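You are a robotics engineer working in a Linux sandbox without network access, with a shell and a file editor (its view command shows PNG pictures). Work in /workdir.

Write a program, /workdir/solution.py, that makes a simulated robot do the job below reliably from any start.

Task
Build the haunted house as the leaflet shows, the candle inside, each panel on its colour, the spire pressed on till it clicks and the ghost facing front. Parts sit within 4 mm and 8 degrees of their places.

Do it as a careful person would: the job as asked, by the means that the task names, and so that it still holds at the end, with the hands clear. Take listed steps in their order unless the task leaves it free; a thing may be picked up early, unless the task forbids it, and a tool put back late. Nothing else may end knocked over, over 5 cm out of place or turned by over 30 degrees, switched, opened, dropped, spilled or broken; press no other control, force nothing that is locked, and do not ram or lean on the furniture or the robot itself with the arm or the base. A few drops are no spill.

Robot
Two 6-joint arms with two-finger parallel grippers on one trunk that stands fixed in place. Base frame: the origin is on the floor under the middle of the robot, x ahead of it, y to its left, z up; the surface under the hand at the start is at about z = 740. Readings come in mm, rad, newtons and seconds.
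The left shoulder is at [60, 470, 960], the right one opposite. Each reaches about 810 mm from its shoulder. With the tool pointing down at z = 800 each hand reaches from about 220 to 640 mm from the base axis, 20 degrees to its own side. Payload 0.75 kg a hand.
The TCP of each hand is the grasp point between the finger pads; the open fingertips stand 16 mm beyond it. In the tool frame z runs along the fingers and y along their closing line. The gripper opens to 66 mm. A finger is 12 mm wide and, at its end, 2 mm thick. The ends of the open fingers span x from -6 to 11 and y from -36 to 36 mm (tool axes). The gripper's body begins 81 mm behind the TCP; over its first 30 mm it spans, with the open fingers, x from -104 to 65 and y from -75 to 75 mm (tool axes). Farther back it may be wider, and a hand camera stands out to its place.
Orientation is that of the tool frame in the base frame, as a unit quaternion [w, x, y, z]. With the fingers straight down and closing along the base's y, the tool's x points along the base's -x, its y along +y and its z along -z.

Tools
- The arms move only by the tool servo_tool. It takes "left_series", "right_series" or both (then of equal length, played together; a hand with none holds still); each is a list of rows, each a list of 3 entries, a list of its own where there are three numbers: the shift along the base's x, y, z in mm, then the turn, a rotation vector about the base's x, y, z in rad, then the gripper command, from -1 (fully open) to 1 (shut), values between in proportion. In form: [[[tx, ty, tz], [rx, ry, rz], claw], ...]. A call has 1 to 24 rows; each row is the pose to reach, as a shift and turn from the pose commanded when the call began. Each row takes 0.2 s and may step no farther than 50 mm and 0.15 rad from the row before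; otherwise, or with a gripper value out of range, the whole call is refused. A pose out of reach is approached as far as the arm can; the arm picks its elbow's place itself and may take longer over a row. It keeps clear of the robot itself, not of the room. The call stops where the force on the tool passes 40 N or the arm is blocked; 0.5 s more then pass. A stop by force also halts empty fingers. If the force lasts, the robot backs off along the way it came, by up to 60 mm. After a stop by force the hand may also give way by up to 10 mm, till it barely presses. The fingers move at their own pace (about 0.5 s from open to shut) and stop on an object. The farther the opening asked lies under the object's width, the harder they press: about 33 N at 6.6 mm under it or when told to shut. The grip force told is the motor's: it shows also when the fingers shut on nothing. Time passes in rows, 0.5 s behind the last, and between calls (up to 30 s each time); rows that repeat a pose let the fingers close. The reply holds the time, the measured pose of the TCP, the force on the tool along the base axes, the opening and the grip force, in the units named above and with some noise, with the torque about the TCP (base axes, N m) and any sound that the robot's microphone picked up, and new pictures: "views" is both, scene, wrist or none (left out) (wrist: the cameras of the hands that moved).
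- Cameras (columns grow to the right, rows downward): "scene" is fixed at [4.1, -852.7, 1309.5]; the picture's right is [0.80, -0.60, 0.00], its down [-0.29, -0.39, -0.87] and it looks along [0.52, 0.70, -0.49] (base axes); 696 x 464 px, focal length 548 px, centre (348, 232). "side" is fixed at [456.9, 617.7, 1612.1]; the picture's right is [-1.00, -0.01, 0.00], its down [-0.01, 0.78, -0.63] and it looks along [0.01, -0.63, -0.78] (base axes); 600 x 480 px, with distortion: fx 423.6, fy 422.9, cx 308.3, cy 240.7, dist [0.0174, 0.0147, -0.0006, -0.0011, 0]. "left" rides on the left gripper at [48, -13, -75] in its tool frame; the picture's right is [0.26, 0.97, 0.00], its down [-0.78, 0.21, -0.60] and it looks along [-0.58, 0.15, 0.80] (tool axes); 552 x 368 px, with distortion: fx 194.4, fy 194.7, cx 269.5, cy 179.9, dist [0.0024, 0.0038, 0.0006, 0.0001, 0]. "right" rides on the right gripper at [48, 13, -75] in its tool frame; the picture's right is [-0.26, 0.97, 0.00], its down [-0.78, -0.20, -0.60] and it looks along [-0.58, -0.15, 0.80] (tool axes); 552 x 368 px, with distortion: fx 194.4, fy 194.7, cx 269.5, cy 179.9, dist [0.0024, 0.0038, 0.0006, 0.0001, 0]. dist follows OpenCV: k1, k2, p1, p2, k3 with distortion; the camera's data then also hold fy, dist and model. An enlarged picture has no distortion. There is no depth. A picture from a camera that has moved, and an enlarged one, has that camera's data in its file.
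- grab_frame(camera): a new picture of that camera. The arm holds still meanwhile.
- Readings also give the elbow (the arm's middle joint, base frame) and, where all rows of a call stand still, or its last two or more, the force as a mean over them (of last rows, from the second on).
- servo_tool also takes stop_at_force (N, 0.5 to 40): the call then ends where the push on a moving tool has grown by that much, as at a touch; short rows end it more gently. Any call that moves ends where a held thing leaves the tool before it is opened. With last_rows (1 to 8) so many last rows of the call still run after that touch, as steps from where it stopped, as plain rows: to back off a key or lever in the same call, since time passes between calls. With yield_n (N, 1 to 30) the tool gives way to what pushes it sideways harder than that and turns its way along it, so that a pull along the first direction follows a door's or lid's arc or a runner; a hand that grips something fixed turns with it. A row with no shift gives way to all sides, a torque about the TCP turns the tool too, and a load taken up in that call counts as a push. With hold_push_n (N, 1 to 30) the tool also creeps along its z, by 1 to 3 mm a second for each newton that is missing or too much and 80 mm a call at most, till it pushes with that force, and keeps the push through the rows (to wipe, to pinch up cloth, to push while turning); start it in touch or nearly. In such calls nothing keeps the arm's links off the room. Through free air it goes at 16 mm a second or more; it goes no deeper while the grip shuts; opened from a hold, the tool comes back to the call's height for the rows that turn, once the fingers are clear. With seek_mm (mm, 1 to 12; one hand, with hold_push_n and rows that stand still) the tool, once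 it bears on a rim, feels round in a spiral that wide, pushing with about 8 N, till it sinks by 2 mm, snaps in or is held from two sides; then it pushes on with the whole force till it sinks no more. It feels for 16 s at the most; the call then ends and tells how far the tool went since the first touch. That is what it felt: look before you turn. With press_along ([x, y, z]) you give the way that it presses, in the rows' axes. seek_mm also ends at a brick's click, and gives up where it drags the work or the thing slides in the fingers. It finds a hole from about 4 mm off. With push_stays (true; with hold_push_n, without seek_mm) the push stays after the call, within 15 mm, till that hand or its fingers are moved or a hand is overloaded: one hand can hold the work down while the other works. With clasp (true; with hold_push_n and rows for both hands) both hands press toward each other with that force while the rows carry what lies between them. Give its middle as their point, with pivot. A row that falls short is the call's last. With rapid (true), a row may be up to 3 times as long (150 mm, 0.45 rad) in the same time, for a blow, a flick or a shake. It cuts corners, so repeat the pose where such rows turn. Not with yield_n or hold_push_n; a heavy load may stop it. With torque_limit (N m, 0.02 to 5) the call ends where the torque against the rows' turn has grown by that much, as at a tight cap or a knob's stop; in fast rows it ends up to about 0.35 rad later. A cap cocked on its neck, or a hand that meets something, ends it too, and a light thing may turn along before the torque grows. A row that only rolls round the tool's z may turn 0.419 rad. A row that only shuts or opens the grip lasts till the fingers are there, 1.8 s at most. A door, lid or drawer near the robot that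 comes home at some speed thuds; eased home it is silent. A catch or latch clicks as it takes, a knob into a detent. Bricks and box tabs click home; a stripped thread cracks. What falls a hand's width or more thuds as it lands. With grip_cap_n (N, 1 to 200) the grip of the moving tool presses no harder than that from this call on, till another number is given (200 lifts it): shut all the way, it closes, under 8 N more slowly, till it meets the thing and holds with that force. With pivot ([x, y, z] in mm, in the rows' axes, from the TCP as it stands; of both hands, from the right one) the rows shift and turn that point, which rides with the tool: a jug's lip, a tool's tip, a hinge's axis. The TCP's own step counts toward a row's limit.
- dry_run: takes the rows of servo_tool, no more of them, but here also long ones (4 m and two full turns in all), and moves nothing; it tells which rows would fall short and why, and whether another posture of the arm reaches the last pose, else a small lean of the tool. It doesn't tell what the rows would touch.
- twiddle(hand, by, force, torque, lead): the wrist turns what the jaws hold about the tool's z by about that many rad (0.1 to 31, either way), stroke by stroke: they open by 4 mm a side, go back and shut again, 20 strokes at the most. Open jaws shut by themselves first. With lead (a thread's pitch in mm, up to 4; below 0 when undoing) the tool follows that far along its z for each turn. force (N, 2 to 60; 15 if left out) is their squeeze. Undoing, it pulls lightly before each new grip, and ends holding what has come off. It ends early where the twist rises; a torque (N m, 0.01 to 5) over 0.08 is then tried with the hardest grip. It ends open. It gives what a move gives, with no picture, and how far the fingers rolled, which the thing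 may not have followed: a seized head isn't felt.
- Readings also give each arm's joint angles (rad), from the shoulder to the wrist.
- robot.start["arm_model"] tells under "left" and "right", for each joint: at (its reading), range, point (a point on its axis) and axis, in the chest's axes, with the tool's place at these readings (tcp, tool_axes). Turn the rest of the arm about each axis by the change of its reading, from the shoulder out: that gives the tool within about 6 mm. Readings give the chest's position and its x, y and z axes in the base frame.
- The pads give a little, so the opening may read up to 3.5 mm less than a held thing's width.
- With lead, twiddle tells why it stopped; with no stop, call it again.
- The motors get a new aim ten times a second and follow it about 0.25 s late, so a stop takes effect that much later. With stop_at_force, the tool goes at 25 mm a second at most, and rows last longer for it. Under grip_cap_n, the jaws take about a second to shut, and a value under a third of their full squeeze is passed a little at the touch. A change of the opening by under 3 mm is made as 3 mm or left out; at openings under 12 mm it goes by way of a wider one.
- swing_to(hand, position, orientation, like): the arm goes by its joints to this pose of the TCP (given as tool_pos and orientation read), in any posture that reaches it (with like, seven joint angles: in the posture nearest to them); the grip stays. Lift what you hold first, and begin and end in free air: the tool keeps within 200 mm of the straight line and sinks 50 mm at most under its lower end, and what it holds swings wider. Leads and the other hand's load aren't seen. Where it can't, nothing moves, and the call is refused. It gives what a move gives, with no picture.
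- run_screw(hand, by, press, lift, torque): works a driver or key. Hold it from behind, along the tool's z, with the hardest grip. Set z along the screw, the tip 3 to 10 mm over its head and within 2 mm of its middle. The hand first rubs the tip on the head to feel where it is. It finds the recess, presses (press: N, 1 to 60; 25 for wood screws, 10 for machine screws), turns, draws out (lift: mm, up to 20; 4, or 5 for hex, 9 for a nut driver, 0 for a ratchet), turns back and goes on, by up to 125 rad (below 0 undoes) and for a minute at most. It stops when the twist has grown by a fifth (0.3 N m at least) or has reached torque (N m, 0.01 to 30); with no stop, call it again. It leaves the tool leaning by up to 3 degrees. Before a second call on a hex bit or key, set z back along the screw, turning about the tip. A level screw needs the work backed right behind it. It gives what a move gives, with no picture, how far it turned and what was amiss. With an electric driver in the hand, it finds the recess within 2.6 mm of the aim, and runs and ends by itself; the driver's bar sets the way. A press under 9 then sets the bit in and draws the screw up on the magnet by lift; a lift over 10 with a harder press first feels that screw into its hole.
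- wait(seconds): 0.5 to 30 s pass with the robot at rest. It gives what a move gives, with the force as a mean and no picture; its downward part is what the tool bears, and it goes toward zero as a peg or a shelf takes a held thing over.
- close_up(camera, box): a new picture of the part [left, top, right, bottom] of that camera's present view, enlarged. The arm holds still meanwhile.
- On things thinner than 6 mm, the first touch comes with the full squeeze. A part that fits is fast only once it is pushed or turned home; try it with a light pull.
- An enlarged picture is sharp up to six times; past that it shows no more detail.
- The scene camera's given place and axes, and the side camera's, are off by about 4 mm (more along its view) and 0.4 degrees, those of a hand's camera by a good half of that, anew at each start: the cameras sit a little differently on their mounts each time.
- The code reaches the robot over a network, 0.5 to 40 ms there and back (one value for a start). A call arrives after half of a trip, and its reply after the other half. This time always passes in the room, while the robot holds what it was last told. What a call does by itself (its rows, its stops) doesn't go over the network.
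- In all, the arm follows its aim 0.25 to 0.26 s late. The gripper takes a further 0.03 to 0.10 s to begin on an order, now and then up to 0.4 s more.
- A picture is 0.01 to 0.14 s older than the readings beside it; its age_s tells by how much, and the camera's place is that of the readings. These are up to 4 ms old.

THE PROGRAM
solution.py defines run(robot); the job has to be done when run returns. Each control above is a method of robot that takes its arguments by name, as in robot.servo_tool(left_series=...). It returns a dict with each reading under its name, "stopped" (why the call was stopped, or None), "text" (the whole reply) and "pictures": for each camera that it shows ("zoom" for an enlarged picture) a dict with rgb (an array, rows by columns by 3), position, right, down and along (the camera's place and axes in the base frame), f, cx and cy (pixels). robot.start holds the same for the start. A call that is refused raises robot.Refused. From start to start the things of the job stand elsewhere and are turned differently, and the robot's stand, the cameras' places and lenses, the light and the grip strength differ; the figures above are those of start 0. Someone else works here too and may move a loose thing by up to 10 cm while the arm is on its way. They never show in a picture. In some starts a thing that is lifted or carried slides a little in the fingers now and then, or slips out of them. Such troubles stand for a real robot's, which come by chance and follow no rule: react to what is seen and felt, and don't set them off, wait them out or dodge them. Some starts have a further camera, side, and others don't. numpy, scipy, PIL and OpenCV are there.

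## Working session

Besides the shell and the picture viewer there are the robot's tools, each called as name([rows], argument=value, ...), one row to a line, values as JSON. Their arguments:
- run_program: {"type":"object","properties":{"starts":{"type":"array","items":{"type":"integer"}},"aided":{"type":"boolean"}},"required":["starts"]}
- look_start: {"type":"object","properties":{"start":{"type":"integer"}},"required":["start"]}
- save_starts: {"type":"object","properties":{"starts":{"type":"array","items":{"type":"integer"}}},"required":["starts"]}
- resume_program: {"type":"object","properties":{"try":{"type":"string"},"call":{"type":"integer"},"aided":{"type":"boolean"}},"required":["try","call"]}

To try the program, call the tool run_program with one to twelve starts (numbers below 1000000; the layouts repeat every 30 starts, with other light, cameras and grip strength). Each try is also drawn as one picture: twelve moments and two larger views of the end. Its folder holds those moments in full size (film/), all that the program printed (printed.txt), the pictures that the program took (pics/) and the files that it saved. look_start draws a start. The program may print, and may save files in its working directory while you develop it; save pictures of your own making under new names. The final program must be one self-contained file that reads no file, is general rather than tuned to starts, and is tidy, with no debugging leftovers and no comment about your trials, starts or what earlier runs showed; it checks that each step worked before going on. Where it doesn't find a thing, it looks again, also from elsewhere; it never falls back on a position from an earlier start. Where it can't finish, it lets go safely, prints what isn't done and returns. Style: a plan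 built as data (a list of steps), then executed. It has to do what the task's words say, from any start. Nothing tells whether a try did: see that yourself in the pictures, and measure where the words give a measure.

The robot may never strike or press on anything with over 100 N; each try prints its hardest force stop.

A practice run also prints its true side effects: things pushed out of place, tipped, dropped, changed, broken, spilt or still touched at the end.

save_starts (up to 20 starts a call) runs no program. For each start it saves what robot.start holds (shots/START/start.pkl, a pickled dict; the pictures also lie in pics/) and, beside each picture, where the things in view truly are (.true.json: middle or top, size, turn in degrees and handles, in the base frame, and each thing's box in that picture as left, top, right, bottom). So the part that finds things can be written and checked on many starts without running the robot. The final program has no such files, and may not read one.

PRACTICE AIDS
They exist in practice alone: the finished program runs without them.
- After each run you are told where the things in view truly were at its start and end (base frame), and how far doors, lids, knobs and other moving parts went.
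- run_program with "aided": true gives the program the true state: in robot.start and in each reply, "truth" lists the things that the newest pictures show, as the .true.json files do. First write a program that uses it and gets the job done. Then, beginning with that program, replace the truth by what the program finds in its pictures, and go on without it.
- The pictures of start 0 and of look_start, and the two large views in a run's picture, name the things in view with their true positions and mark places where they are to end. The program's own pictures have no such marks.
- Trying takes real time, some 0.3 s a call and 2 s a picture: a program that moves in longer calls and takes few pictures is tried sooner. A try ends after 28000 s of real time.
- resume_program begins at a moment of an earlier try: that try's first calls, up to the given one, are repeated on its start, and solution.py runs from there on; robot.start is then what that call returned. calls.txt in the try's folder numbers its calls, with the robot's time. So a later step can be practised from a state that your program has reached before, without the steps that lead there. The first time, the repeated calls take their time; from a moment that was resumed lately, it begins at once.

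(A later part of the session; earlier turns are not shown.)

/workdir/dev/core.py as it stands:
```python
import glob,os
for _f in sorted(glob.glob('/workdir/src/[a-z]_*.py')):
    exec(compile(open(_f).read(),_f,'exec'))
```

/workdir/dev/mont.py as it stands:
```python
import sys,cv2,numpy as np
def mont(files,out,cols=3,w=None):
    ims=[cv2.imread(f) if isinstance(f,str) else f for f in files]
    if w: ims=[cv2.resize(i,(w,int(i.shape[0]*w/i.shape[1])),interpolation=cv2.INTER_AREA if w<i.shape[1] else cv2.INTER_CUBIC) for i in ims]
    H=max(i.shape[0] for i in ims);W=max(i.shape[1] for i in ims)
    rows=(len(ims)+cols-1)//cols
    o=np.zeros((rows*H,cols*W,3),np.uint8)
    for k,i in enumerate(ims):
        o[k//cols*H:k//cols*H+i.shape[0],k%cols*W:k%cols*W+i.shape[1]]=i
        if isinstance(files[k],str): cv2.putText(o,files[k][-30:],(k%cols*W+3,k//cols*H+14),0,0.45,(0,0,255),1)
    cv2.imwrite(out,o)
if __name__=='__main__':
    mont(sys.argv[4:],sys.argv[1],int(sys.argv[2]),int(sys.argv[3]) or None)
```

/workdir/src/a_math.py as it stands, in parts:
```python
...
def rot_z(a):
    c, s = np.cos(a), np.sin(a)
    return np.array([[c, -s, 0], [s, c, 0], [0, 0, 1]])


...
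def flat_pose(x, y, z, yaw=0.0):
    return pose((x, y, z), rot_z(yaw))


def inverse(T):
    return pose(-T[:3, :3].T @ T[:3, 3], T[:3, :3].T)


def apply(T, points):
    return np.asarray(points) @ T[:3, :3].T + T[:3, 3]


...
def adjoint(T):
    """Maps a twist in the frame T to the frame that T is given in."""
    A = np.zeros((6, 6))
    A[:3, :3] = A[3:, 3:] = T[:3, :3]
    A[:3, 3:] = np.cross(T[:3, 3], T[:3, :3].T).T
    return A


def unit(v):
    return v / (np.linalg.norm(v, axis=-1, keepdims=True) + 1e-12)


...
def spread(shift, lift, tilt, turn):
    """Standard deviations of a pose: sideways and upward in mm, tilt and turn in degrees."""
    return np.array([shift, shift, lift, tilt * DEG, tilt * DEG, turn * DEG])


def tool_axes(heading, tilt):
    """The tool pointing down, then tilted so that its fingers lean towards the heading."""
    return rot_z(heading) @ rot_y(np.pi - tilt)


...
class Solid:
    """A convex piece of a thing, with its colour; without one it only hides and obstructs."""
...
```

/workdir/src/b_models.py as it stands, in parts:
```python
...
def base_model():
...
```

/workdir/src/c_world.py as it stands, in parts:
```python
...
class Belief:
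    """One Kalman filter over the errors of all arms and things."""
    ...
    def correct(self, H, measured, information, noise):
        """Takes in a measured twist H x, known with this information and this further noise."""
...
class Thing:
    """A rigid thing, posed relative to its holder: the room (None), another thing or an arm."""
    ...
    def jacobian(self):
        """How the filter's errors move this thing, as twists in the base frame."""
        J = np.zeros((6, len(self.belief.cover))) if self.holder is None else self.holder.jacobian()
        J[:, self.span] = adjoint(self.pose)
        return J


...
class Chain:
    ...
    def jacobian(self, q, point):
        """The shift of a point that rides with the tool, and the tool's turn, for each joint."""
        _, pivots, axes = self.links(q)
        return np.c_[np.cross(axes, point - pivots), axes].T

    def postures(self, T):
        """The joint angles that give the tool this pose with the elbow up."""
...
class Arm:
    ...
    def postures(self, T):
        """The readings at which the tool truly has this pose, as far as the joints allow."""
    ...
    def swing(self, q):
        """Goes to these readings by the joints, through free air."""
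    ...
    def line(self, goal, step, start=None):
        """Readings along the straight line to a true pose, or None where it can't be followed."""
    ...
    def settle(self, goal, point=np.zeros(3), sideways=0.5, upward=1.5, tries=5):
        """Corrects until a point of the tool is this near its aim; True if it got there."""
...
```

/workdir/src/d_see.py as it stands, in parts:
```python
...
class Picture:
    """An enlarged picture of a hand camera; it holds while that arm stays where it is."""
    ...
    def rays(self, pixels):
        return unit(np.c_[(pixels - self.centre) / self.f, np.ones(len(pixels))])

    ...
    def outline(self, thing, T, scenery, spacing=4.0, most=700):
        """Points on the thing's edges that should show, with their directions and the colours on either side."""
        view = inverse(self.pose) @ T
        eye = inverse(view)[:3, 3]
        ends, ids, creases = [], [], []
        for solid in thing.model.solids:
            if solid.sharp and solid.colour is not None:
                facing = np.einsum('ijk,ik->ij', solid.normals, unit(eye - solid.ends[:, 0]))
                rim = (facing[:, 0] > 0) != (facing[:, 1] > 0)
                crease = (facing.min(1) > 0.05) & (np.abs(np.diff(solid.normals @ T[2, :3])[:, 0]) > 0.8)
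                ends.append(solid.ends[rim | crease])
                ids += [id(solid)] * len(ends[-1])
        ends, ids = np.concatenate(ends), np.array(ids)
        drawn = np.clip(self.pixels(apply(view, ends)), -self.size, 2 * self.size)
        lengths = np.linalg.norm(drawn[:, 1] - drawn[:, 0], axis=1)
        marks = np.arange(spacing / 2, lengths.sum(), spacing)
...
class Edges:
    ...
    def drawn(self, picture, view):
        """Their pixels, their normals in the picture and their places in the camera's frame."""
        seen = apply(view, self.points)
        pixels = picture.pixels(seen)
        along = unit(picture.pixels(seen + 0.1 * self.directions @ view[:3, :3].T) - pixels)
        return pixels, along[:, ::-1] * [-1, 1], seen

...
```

```bash
cd /workdir; cat > src/e_scene.py <<'E'


def gripper_solids(opening):
    fingers = [Solid([(x, side * (opening / 2 + y), z) for z, xs, ys in
                      ((17, (-7, 9), (0, 3)), (-50, (-25, 25), (0, 25)), (-85, (-35, 35), (0, 30))) for x in xs for y in ys])
               for side in (-1, 1)]
    return fingers + [Solid([(x, y, z) for x in (-104, 65) for y in (-75, 75) for z in (-81, -130)])]


class Scene:
    """The arms and the things, and looking at them."""

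    def __init__(self, robot):
        self.robot, self.belief = robot, Belief()
        self.arms = {side: Arm(robot, self.belief, side) for side in ('left', 'right')}
        self.things = {}

    def add(self, name, model):
        self.things[name] = Thing(self.belief, name, model)
        return self.things[name]

    def scenery(self, viewer=None):
        found = [(thing, thing.pose, thing.model.solids) for thing in self.things.values() if thing.found]
        return found + [(arm, arm.pose, gripper_solids(arm.opening)[:2 if arm is viewer else None]) for arm in self.arms.values()]

    def picture(self, arm, points=None, margin=12):
        """A picture of this hand's camera, enlarged on these points."""
        lens = arm.lens
        size = np.array(lens['rgb'].shape[1::-1])
        low, high = np.zeros(2), size
        if points is not None:
            seen = apply(inverse(arm.pose @ arm.eye), points)
            pixels = np.clip([lens['cx'], lens['cy']] + lens['f'] * seen[:, :2] / np.maximum(seen[:, 2:], 5), 0, size)
            extent = size * np.clip(((np.ptp(pixels, axis=0) + 2 * margin) / size).max(), 1 / 6, 1)
            low = np.clip((pixels.min(0) + pixels.max(0) - extent) / 2, 0, size - extent)
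            high = low + extent
        box = [int(round(v)) for v in (*low, *high)]
        return Picture(arm, self.robot.close_up(camera=arm.side, box=box)['pictures']['zoom'])

    def relation(self, picture, thing):
        """How the filter's errors move the thing against the camera, and their covariance, in its frame."""
        H = adjoint(inverse(thing.pose)) @ (thing.jacobian() - picture.arm.jacobian(of_camera=True))
        return H, H @ self.belief.cover @ H.T + np.diag(FIT_NOISE ** 2)

    def measure(self, picture, thing, least=0.55):
        """Fits a thing in a picture and, if it fits, takes the result in."""
        H, cover = self.relation(picture, thing)
        fit = picture.fit(thing, thing.pose, cover, self.scenery(picture.arm))
        fit.taken = fit.share >= least and fit.count >= 20 and fit.surprise < 40
        if fit.taken:
            self.belief.correct(H, fit.twist, fit.information, np.diag(FIT_NOISE ** 2))
        return fit


FIT_NOISE = spread(0.15, 0.15, 0.06, 0.06)
E
cat > dev/dbg.py <<'E'
from core import *
import pickle
np.set_printoptions(precision=2,suppress=True,linewidth=200)
def draw(pic,fits,thing=None,k=2):
    im=cv2.resize(pic.rgb[:,:,::-1],None,fx=k,fy=k,interpolation=cv2.INTER_CUBIC)
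    for f in fits:
        if f.edges is None: continue
        u,_,_=f.edges.drawn(pic,inverse(pic.pose)@f.pose)
        for p,g in zip((u+.5)*k-.5,f.good): cv2.circle(im,(int(p[0]*16),int(p[1]*16)),14,(0,255,0) if g else (0,0,255),-1,cv2.LINE_AA,4)
    return im
def wire(im,pic,T,solids,col=(255,255,0),k=2,allv=False):
    view=inverse(pic.pose)@T; eye=inverse(view)[:3,3]
    for s in solids:
        fc=np.einsum('ijk,ik->ij',s.normals,unit(eye-s.ends[:,0]))
        m=((fc[:,0]>0)!=(fc[:,1]>0))|((fc.min(1)>0)&((s.normals[:,0]*s.normals[:,1]).sum(1)<0.8))
        for a,b in apply(view,s.ends[m]):
            if a[2]<3 and b[2]<3: continue
            if a[2]<3: a=b+(a-b)*(b[2]-3)/(b[2]-a[2])
            if b[2]<3: b=a+(b-a)*(a[2]-3)/(a[2]-b[2])
            u=np.clip((pic.pixels(np.array([a,b]))+.5)*k-.5,-3e4,3e4)
            cv2.line(im,tuple((u[0]*16).astype(int)),tuple((u[1]*16).astype(int)),col,1,cv2.LINE_AA,4)
    return im
class Still:
    "a saved picture with a fixed pose"
    def __new__(cls,d):
        p=Picture.__new__(StillPic); p.rgb=d['rgb']; p.f=d['f']; p.centre=d['centre']; p.size=np.array(p.rgb.shape[1::-1])
        p.plain=p.rgb.astype(np.float32); p.log=np.log(cv2.GaussianBlur(p.plain,(0,0),.6)+BLACK_LEVEL); p.T=d['T']; p.d=d; return p
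class StillPic(Picture):
    @property
    def pose(self): return self.T
def keep(sc,pic,name,**more):
    return dict(name=name,rgb=pic.rgb,f=pic.f,centre=pic.centre,T=pic.pose,side=pic.arm.side,hands={h:(a.pose,a.opening) for h,a in sc.arms.items()},**more)
def aim_at(arm,point,heading,elev,dist,roll=0):
    "tool pose whose camera sees point from dist, looking along heading, elev below the horizon"
    R=tool_axes(heading,np.pi/2-elev-0.2)@rot_z(roll)
    d=rot_z(heading)@[np.cos(elev),0,-np.sin(elev)]
    return pose(np.array(point)-d*dist-R@arm.eye[:3,3],R)
def go(arm,T,fine=False):
    P=[q for q in arm.postures(T) if q[2]>0.45]
    if not P: print('unreachable',arm.side,T[:3,3]); return False
    q=min(P,key=lambda q:abs(q[3])+0.3*abs(q[5])); arm.swing(q)
    if fine: arm.settle(T)
    return True
def truth(robot,name,k=0):
    return [t for t in robot.start['truth'] if name in t['name']][k]
def calib(sc,robot,log=None):
    b=truth(robot,'base'); base=sc.add('base',base_model())
    base.put(None,flat_pose(*b['centre'][:2],770,b['yaw']*DEG),spread(0.3,0.01,0.001,0.3))
    c=base.pose[:3,3]
    for h,o in(('right','left'),('left','right')):
        a,s=sc.arms[h],sc.arms[h].chain.sign
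        go(sc.arms[o],pose([250,500*s,1050],tool_axes(0,0)))
        az=np.arctan2(*(c-a.chain.shoulder)[[1,0]])
        for da,el,d,ro in[(0,55,380,0),(40,45,300,0.5),(-45,50,300,-0.5),(0,30,330,0),(10,65,260,0),(-20,40,260,0.8),(30,35,420,-.8)]:
            if not go(a,aim_at(a,c,az+da*DEG,el*DEG,d,ro)): continue
            pic=sc.picture(a,apply(base.pose,base.model.corners)); f=sc.measure(pic,base)
            print(h,da,el,round(f.share,2),f.count,round(f.surprise,1),f.twist[:3],f.twist[3:]/DEG,a.stopped)
            if log is not None: log.append(keep(sc,pic,'cal'))
        print(a.errors[:6]/DEG,a.errors[6:12]*1e3,a.errors[18:21],a.errors[24:27])
    return base
E
cat > solution.py <<'E'
import sys,time; sys.path.insert(0,'/workdir/dev')
from dbg import *
def run(robot):
    sc=Scene(robot); log=[]
    base=calib(sc,robot,log); L,R=sc.arms['left'],sc.arms['right']
    def views(a,name,p,size,vs):
        for k,(az,el,d) in enumerate(vs):
            if go(a,aim_at(a,p,az*DEG,el*DEG,d)):
                pic=sc.picture(a,np.array(p)+size*np.array([[1,0,0],[-1,0,0],[0,1,0],[0,-1,0],[0,0,1],[0,0,-1]])*[1,1,.6],2); log.append(keep(sc,pic,f'{name}{k}'))
    go(L,pose([250,500,1050],tool_axes(0,0)))
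    views(R,'rackR',[560,-370,780],150,[(0,60,380),(60,50,380),(-40,45,380)])
    views(R,'post',[591,-456,830],60,[(0,30,330),(60,40,260),(0,72,230)])
    views(R,'ptop',[591,-456,862],20,[(0,20,250),(45,35,200),(0,75,170)])
    views(R,'spire',[525,-305,785],30,[(0,30,330),(50,40,260),(-50,45,260)])
    views(R,'ghost',[579,-542,773],45,[(0,30,330),(60,40,260),(-50,45,260)])
    views(R,'pump',[395,-250,760],35,[(0,45,260),(70,35,300),(20,80,230)])
    views(R,'roof',[353,-418,775],100,[(0,60,300),(70,40,330),(-70,40,330)])
    go(R,pose([250,-500,1050],tool_axes(0,0)))
    views(L,'rackL',[520,300,780],160,[(0,60,400),(-60,50,400),(30,45,400)])
    views(L,'tree',[595,238,820],70,[(0,35,330),(-40,40,280),(-70,50,260)])
    views(L,'fence',[451,240,780],50,[(0,45,260),(-40,40,260),(-80,50,260)])
    views(L,'panel',[450,364,800],65,[(0,45,260),(-50,40,280),(30,50,260)])
    views(L,'ceil',[331,291,775],90,[(0,65,280),(-70,40,330),(60,55,300)])
    views(L,'cand',[304,161,767],35,[(-20,60,260),(-70,35,330),(-100,45,260)])
    go(L,pose([380,130,1000],tool_axes(-np.pi/2,np.pi/2-.3)))
    for k,ro in enumerate([0,np.pi/2,np.pi]):
        T=pose([400,60,1050],tool_axes(-.3,0.3)@rot_z(ro-1.2)); go(L,T)
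        for j,op in enumerate((66,0)):
            L.fingers(op,4)
            go(R,aim_at(R,apply(L.pose,[0,0,-70]),np.pi/2-.3,0.1,380))
            pic=sc.picture(R,apply(L.pose,[[0,0,25],[0,0,-200],[100,0,-100],[-100,0,-100]]),2); log.append(keep(sc,pic,f'grip{k}{j}'))
            if k==0:
                pic=sc.picture(L); log.append(keep(sc,pic,f'own{j}'))
    pickle.dump(log,open('log.pkl','wb'))
    for d in log: cv2.imwrite(d['name']+'.png',d['rgb'][:,:,::-1])
    print('done'); print(' '*1800)
E
```

```text
(no output)
```

run_program(starts=[0], aided=true)

```text
start 0: the program ran to its end; ended at 164 s after 134 calls; force stops 0; side effects: none; picture: runs/009_start0/film.png
truly, at the start (base frame, mm): haunted house base middle [445.0, -40.0, 761.0], turned -25.0 degrees; battery candle middle [304.0, 161.0, 767.0], turned -84.0 degrees; corner post middle [587.0, -282.0, 810.0], turned -89.0 degrees; corner post middle [588.0, -340.0, 810.0], turned -89.0 degrees; corner post middle [590.0, -398.0, 810.0], turned -89.0 degrees; corner post middle [591.0, -456.0, 810.0], turned -89.0 degrees; door panel middle [546.0, 362.0, 795.0], turned -91.0 degrees; bat panel middle [450.0, 364.0, 795.0], turned -91.0 degrees; cat panel middle [594.0, 362.0, 795.0], turned -91.0 degrees; web panel middle [498.0, 363.0, 795.0], turned -91.0 degrees; ceiling plate middle [331.0, 291.0, 784.0], turned -96.0 degrees; house roof middle [353.0, -418.0, 775.0], turned 167.0 degrees; bare tree middle [595.0, 238.0, 811.0], turned -91.0 degrees; little ghost middle [579.0, -542.0, 773.0], turned -34.0 degrees; picket fence middle [451.0, 240.0, 773.0], turned -91.0 degrees; picket fence middle [523.0, 239.0, 773.0], turned -91.0 degrees
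truly, at the end (base frame, mm): haunted house base middle [445.0, -40.0, 761.0], turned -25.0 degrees; battery candle middle [304.0, 161.0, 767.0], turned -84.0 degrees; corner post middle [587.0, -282.0, 810.0], turned -89.0 degrees; corner post middle [588.0, -340.0, 810.0], turned -89.0 degrees; corner post middle [590.0, -398.0, 810.0], turned -89.0 degrees; corner post middle [591.0, -456.0, 810.0], turned -89.0 degrees; door panel middle [546.0, 362.0, 795.0], turned -91.0 degrees; bat panel middle [450.0, 364.0, 795.0], turned -91.0 degrees; cat panel middle [594.0, 362.0, 795.0], turned -91.0 degrees; web panel middle [498.0, 363.0, 795.0], turned -91.0 degrees; ceiling plate middle [331.0, 291.0, 784.0], turned -96.0 degrees; house roof middle [353.0, -418.0, 775.0], turned 167.0 degrees; bare tree middle [595.0, 238.0, 811.0], turned -91.0 degrees; little ghost middle [579.0, -542.0, 773.0], turned -34.0 degrees; picket fence middle [451.0, 240.0, 773.0], turned -91.0 degrees; picket fence middle [523.0, 239.0, 773.0], turned -91.0 degrees
.62 -0.31 -0.8 ] [ 0.   -0.15 -0.42  0.86 -0.87 -0.09] [-2.   -4.72 -2.87] [-0.93  1.75 -0.34]
left 0 55 0.93 651 5.5 [-11.83   9.92  -7.37] [ 0.18  2.75 -0.83] None
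left 40 45 0.99 659 1.8 [ 0.2  -1.26  2.26] [-0.3  -0.44 -0.21] None
left -45 50 1.0 697 3.3 [ 0.39 -2.16  1.18] [-0.18  0.23 -0.15] None
left 0 30 0.96 672 6.2 [ 0.48 -0.55 -1.23] [-0.17 -0.21  0.16] None
left 10 65 1.0 700 0.9 [-0.55  0.43 -0.58] [ 0.09  0.13 -0.05] None
left -20 40 0.97 525 1.3 [-0.17  0.41  0.22] [ 0.13  0.15 -0.06] None
left 30 35 0.9 595 1.1 [-0.85 -0.33  0.02] [-0.06  0.03 -0.08] None
[ 0.64  0.27 -0.15 -1.49 -2.84  1.47] [ 0.    0.04 -0.03  0.95  0.26 -0.05] [-9.32  1.57  0.48] [-2.62 -0.59  0.45]
done
```

```bash
cd /workdir; head -9 runs/009_start0/printed.txt; cd runs/009_start0; python3 ../../dev/mont.py ../../v/a.png 4 0 rackR1.png post0.png post1.png post2.png ptop0.png ptop1.png ptop2.png spire0.png spire1.png ghost0.png ghost1.png pump0.png pump1.png pump2.png roof0.png roof1.png;  python3 ../../dev/mont.py ../../v/b.png 4 0 rackL0.png tree0.png tree1.png fence0.png panel0.png ceil0.png ceil1.png cand1.png grip00.png grip01.png grip10.png grip11.png grip20.png grip21.png own0.png own1.png
```

```text
right 0 55 0.95 662 5.3 [14.56 -9.02 -7.34] [-2.49 -3.84  1.34] None
right 40 45 0.93 649 1.4 [ 0.2  -0.57  0.13] [-0.28 -0.15 -0.16] None
right -45 50 0.89 621 1.7 [ 0.32  0.99 -0.66] [0.12 0.07 0.15] None
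right 0 30 0.82 572 1.6 [ 0.    0.94 -0.28] [0.05 0.04 0.19] None
right 10 65 0.94 656 0.1 [ 0.   -0.05  0.05] [-0.01 -0.03 -0.04] None
right -20 40 0.96 673 1.4 [-1.39  0.3   0.16] [-0.11  0.    0.  ] None
right 30 35 0.89 621 1.4 [0.05 0.85 0.25] [-0.05 -0.08  0.05] None
[-1.32  0.07 -0.31  4.62 -0.31 -0.8 ] [ 0.   -0.15 -0.42  0.86 -0.87 -0.09] [-2.   -4.72 -2.87] [-0.93  1.75 -0.34]
left 0 55 0.93 651 5.5 [-11.83   9.92  -7.37] [ 0.18  2.75 -0.83] None
```

View /workdir/v/a.png

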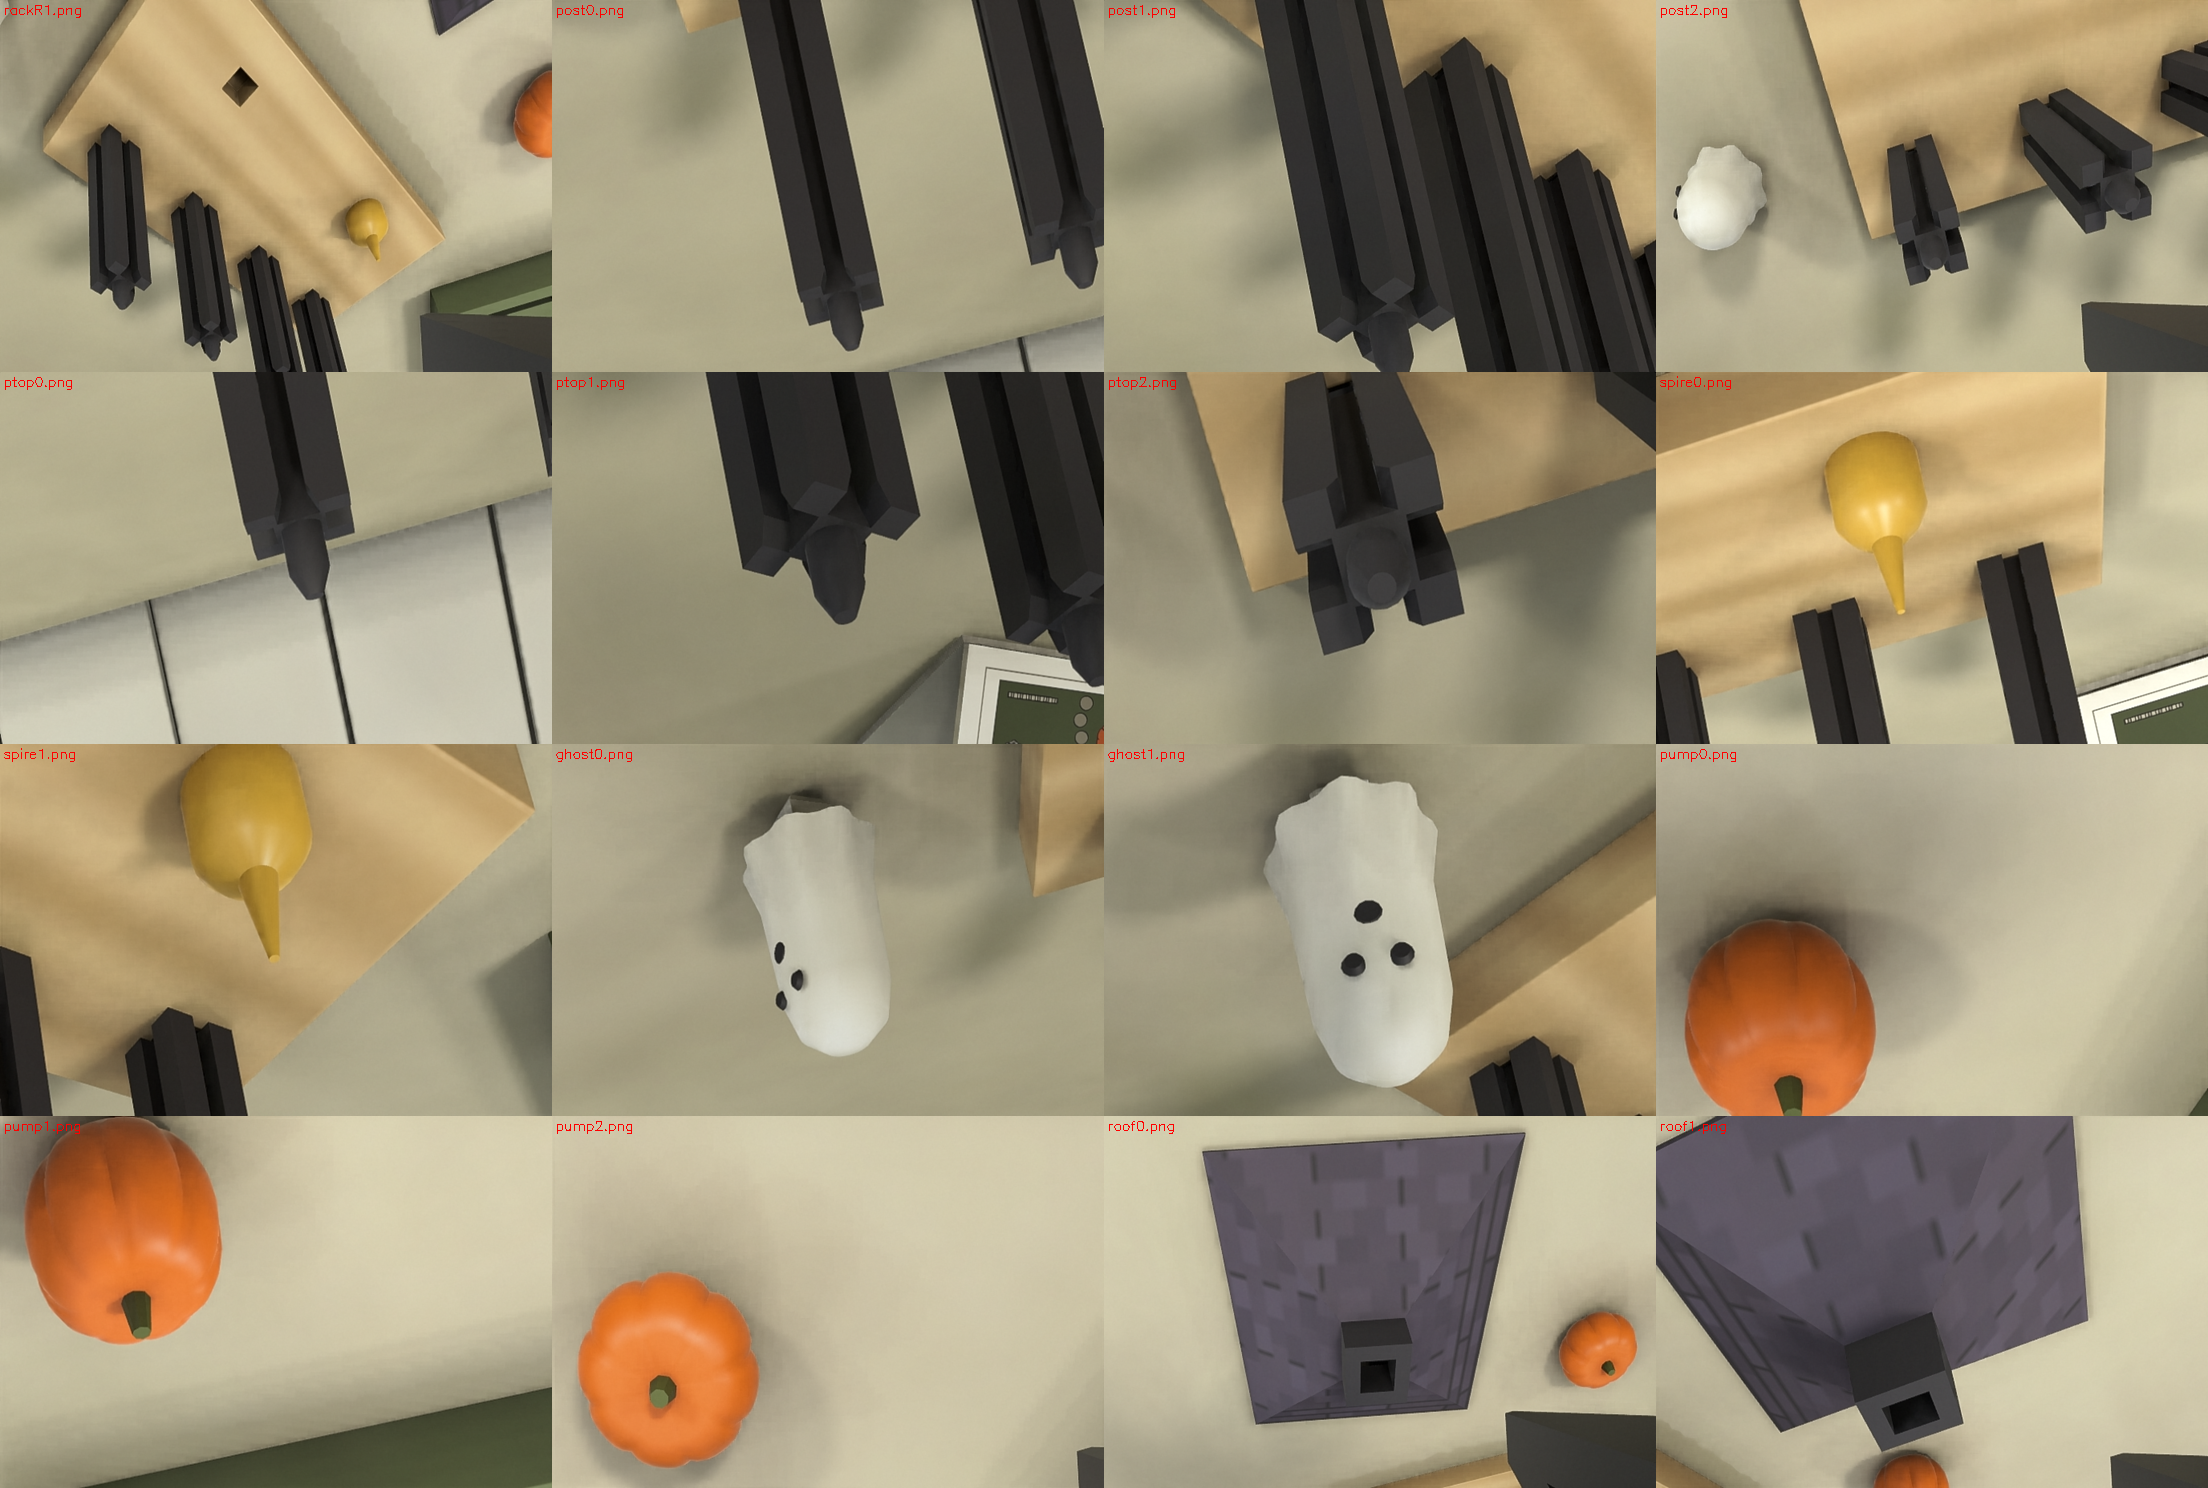

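View /workdir/v/b.png

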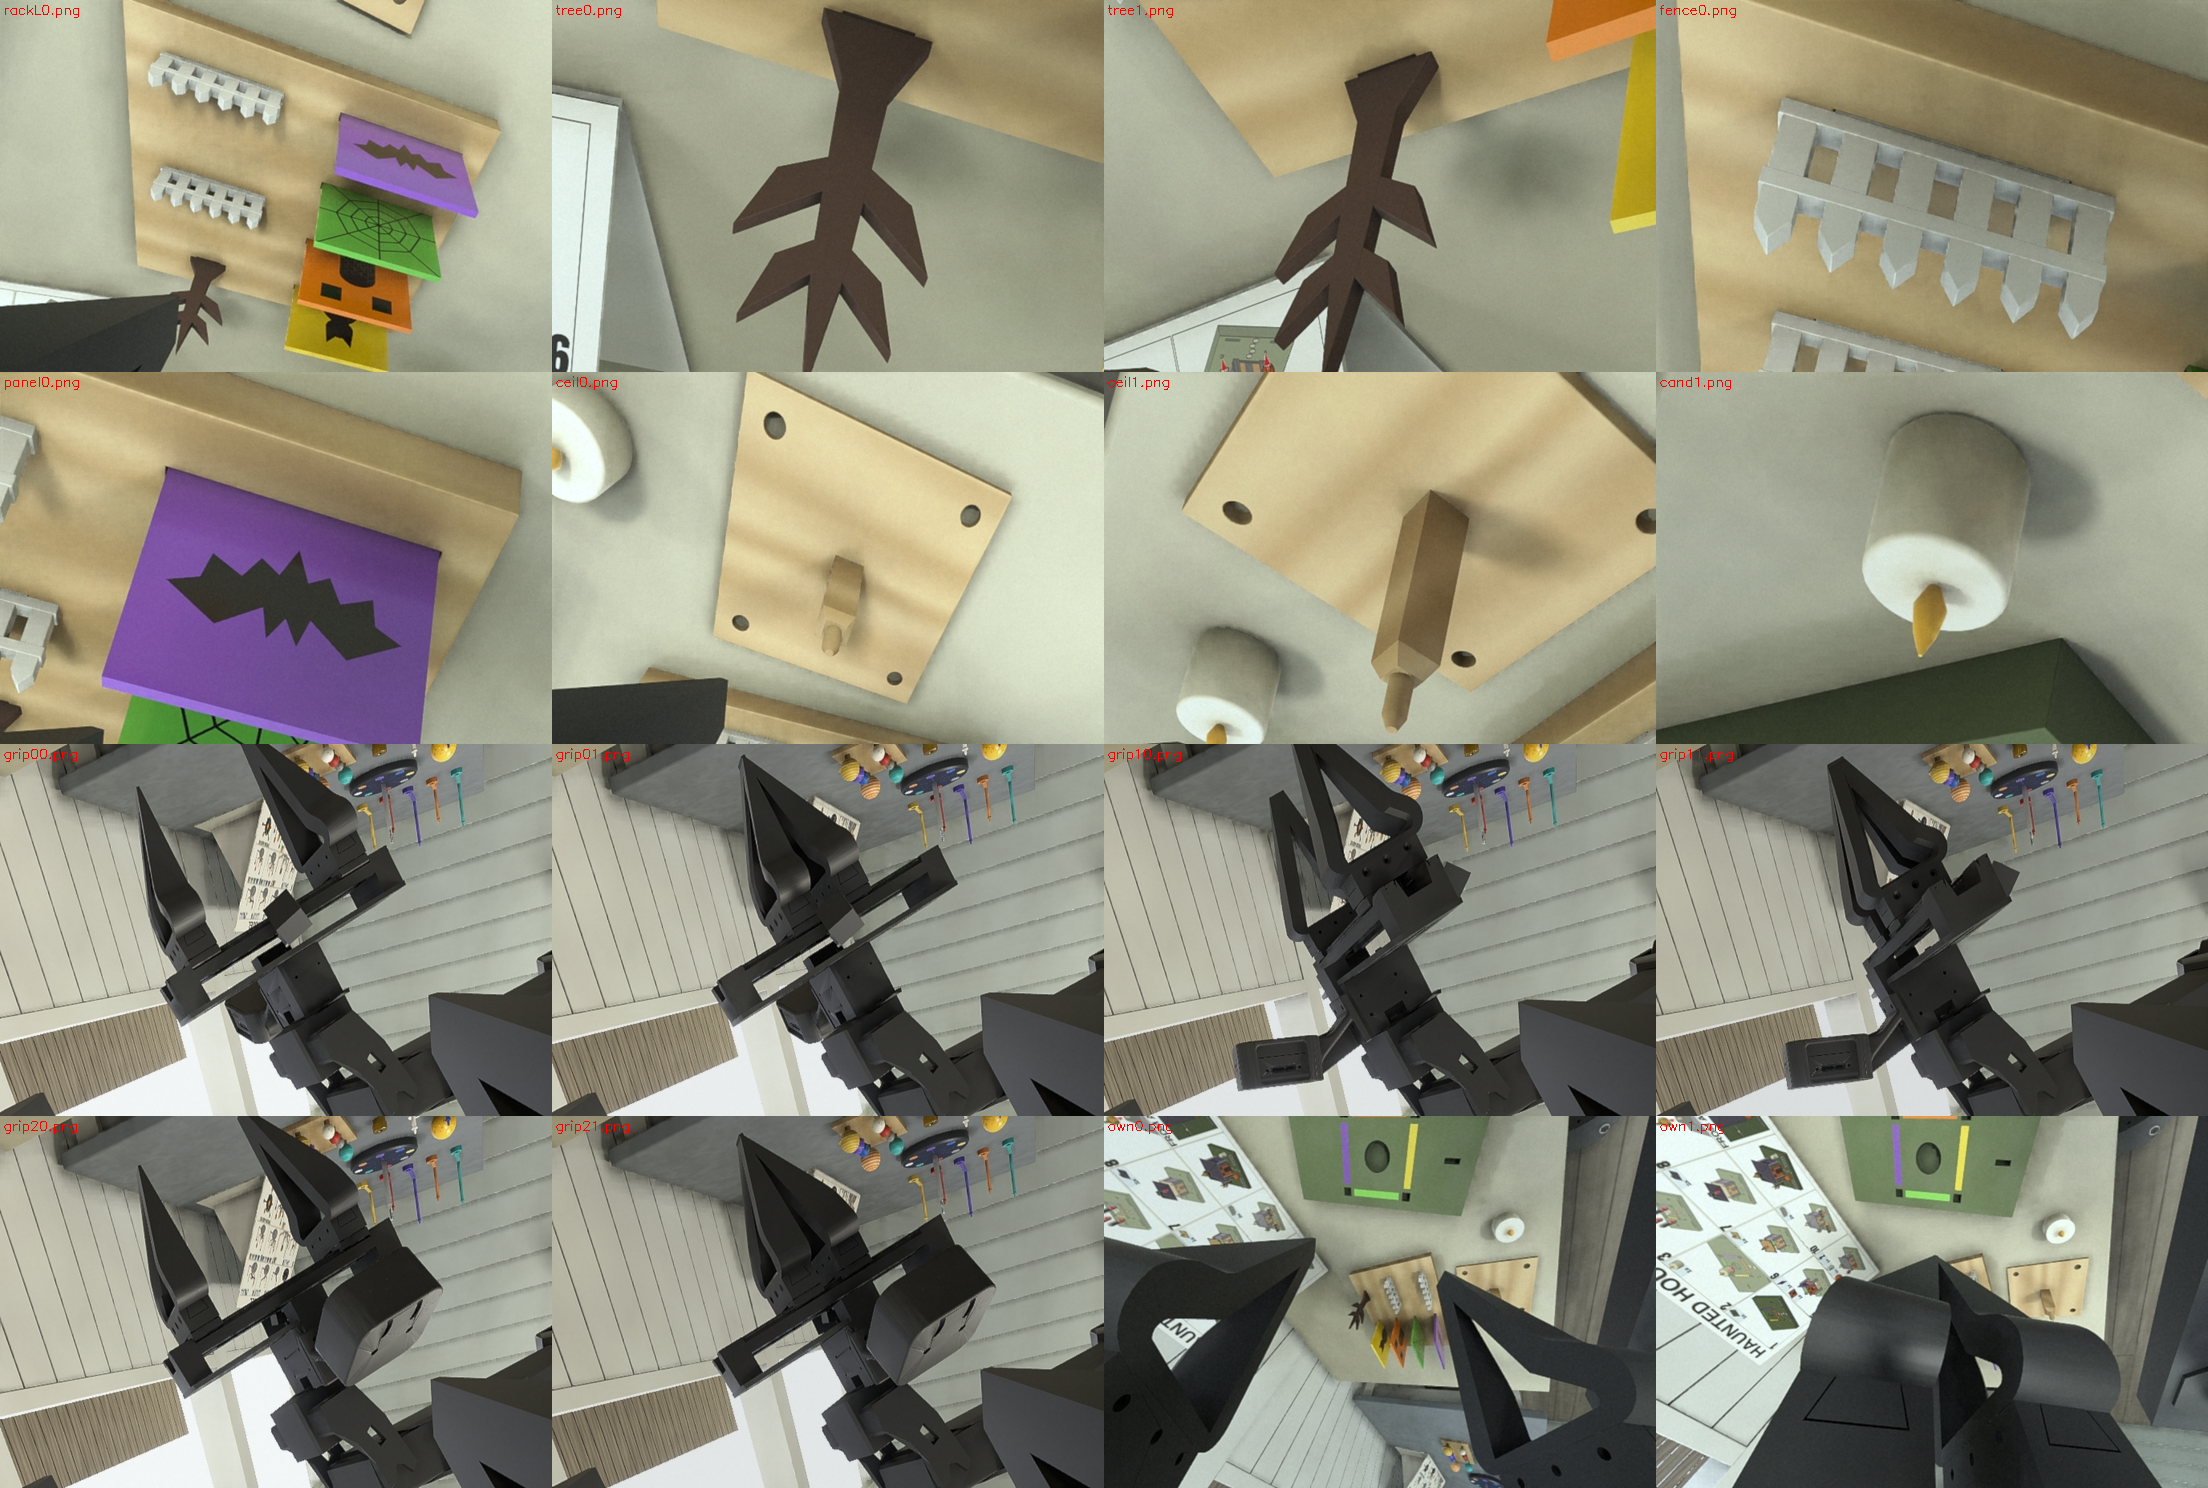

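```bash
cd /workdir
cat > dev/rect.py <<'E'
from dbg import *
from mont import mont
def load(run): return {d['name']:Still(d) for d in pickle.load(open(f'/workdir/runs/{run}/log.pkl','rb'))}
def rect(pic,T,ax,u,v,w=0,s=4,grid=10,gain=1,title=''):
    "plane of frame T spanned by axes ax (e.g. 'xz'), u=(lo,hi), v=(lo,hi), w offset along third"
    i,j='xyz'.index(ax[0]),'xyz'.index(ax[1]);k=3-i-j
    U,V=np.meshgrid(np.arange(u[0],u[1],1/s)+.5/s,np.arange(v[1],v[0],-1/s)-.5/s)
    P=np.zeros(U.shape+(3,));P[...,i]=U;P[...,j]=V;P[...,k]=w
    px=pic.pixels(apply(inverse(pic.pose)@T,P)).astype(np.float32)
    im=cv2.remap(pic.rgb[:,:,::-1].copy(),px,None,cv2.INTER_CUBIC)
    if gain!=1: im=(255*(im/255.)**(1/gain)).astype(np.uint8)
    o=im.copy()
    for a in np.arange(np.ceil(u[0]/grid)*grid,u[1],grid):
        x=int(round((a-u[0])*s));cv2.line(o,(x,0),(x,9999),(255,0,0) if a else (0,0,255),1)
    for a in np.arange(np.ceil(v[0]/grid)*grid,v[1],grid):
        y=int(round((v[1]-a)*s));cv2.line(o,(0,y),(9999,y),(255,0,0) if a else (0,0,255),1)
    im=cv2.addWeighted(im,.65,o,.35,0)
    ev=int(np.ceil(30/(grid*s)))*grid
    for a in np.arange(np.ceil(u[0]/ev)*ev,u[1],ev): cv2.putText(im,'%g'%a,(int((a-u[0])*s)+1,im.shape[0]-3),0,.38,(0,0,255))
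    for a in np.arange(np.ceil(v[0]/ev)*ev,v[1],ev): cv2.putText(im,'%g'%a,(1,int((v[1]-a)*s)-1),0,.38,(0,0,255))
    cv2.putText(im,title,(30,12),0,.45,(0,0,0))
    return im
def row(ims,out,wmax=2000):
    rows=[[]];w=0
    for i in ims:
        if w+i.shape[1]>wmax and rows[-1]: rows.append([]);w=0
        rows[-1].append(i);w+=i.shape[1]+4
    R=[np.hstack([np.pad(i,((0,max(a.shape[0] for a in r)+4-i.shape[0]),(0,4),(0,0))) for i in r]) for r in rows]
    W=max(r.shape[1] for r in R);cv2.imwrite(out,np.vstack([np.pad(r,((0,0),(0,W-r.shape[1]),(0,0))) for r in R]))
def tri(obs):
    A=np.zeros((3,3));b=np.zeros(3)
    for p,u in obs:
        d=p.pose[:3,:3]@p.rays(np.array([u],float))[0];M=np.eye(3)-np.outer(d,d);A+=M;b+=M@p.pose[:3,3]
    return np.linalg.solve(A,b)
E
cat > dev/t6.py <<'E'
from rect import *
P=load('009_start0');ims=[]
for n,ax in(('grip00','yz'),('grip11','xz'),('grip20','yz')):
    p=P[n];H=p.d['hands']['left'][0];print(n,apply(inverse(H),p.pose[:3,3]))
    ims.append(rect(p,H,ax,(-140,100) if ax=='xz' else (-100,100),(-230,30),s=3,gain=1.6,title=n))
TR=flat_pose(589,-369,740,-89*DEG);TL=flat_pose(523,301,740,-91*DEG)
ims.append(rect(P['rackR1'],TR,'xy',(-150,150),(-130,60),w=22,s=3));ims.append(rect(P['rackL0'],TL,'xy',(-150,150),(-130,130),w=22,s=2.4))
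row(ims,'../v/a.png')
print('pump stem',tri([(P['pump0'],(138,372)),(P['pump1'],(141,216)),(P['pump2'],(107,282))]))
print('spire tip',tri([(P['spire0'],(245,239)),(P['spire1'],(274,214))]))
print('rack corner',tri([(P['spire0'],(446,211)),(P['rackR1'],(356,305))]),tri([(P['spire1'],(535,65)),(P['rackR1'],(444,239))]),tri([(P['post2'],(216,238)),(P['ptop2'],(149,219))]))
E
cd dev; python3 t6.py
```

```text
grip00 [ 349.71 -146.61 -105.99]
grip11 [-147.01 -348.84 -107.12]
grip20 [-348.46  148.23 -106.84]
pump stem [ 411.35 -285.06  777.9 ]
spire tip [ 519.7  -315.48  798.5 ]
rack corner [ 560.87 -264.21  778.54] [ 492.61 -253.84  755.83] [ 616.5  -483.2   755.47]
```

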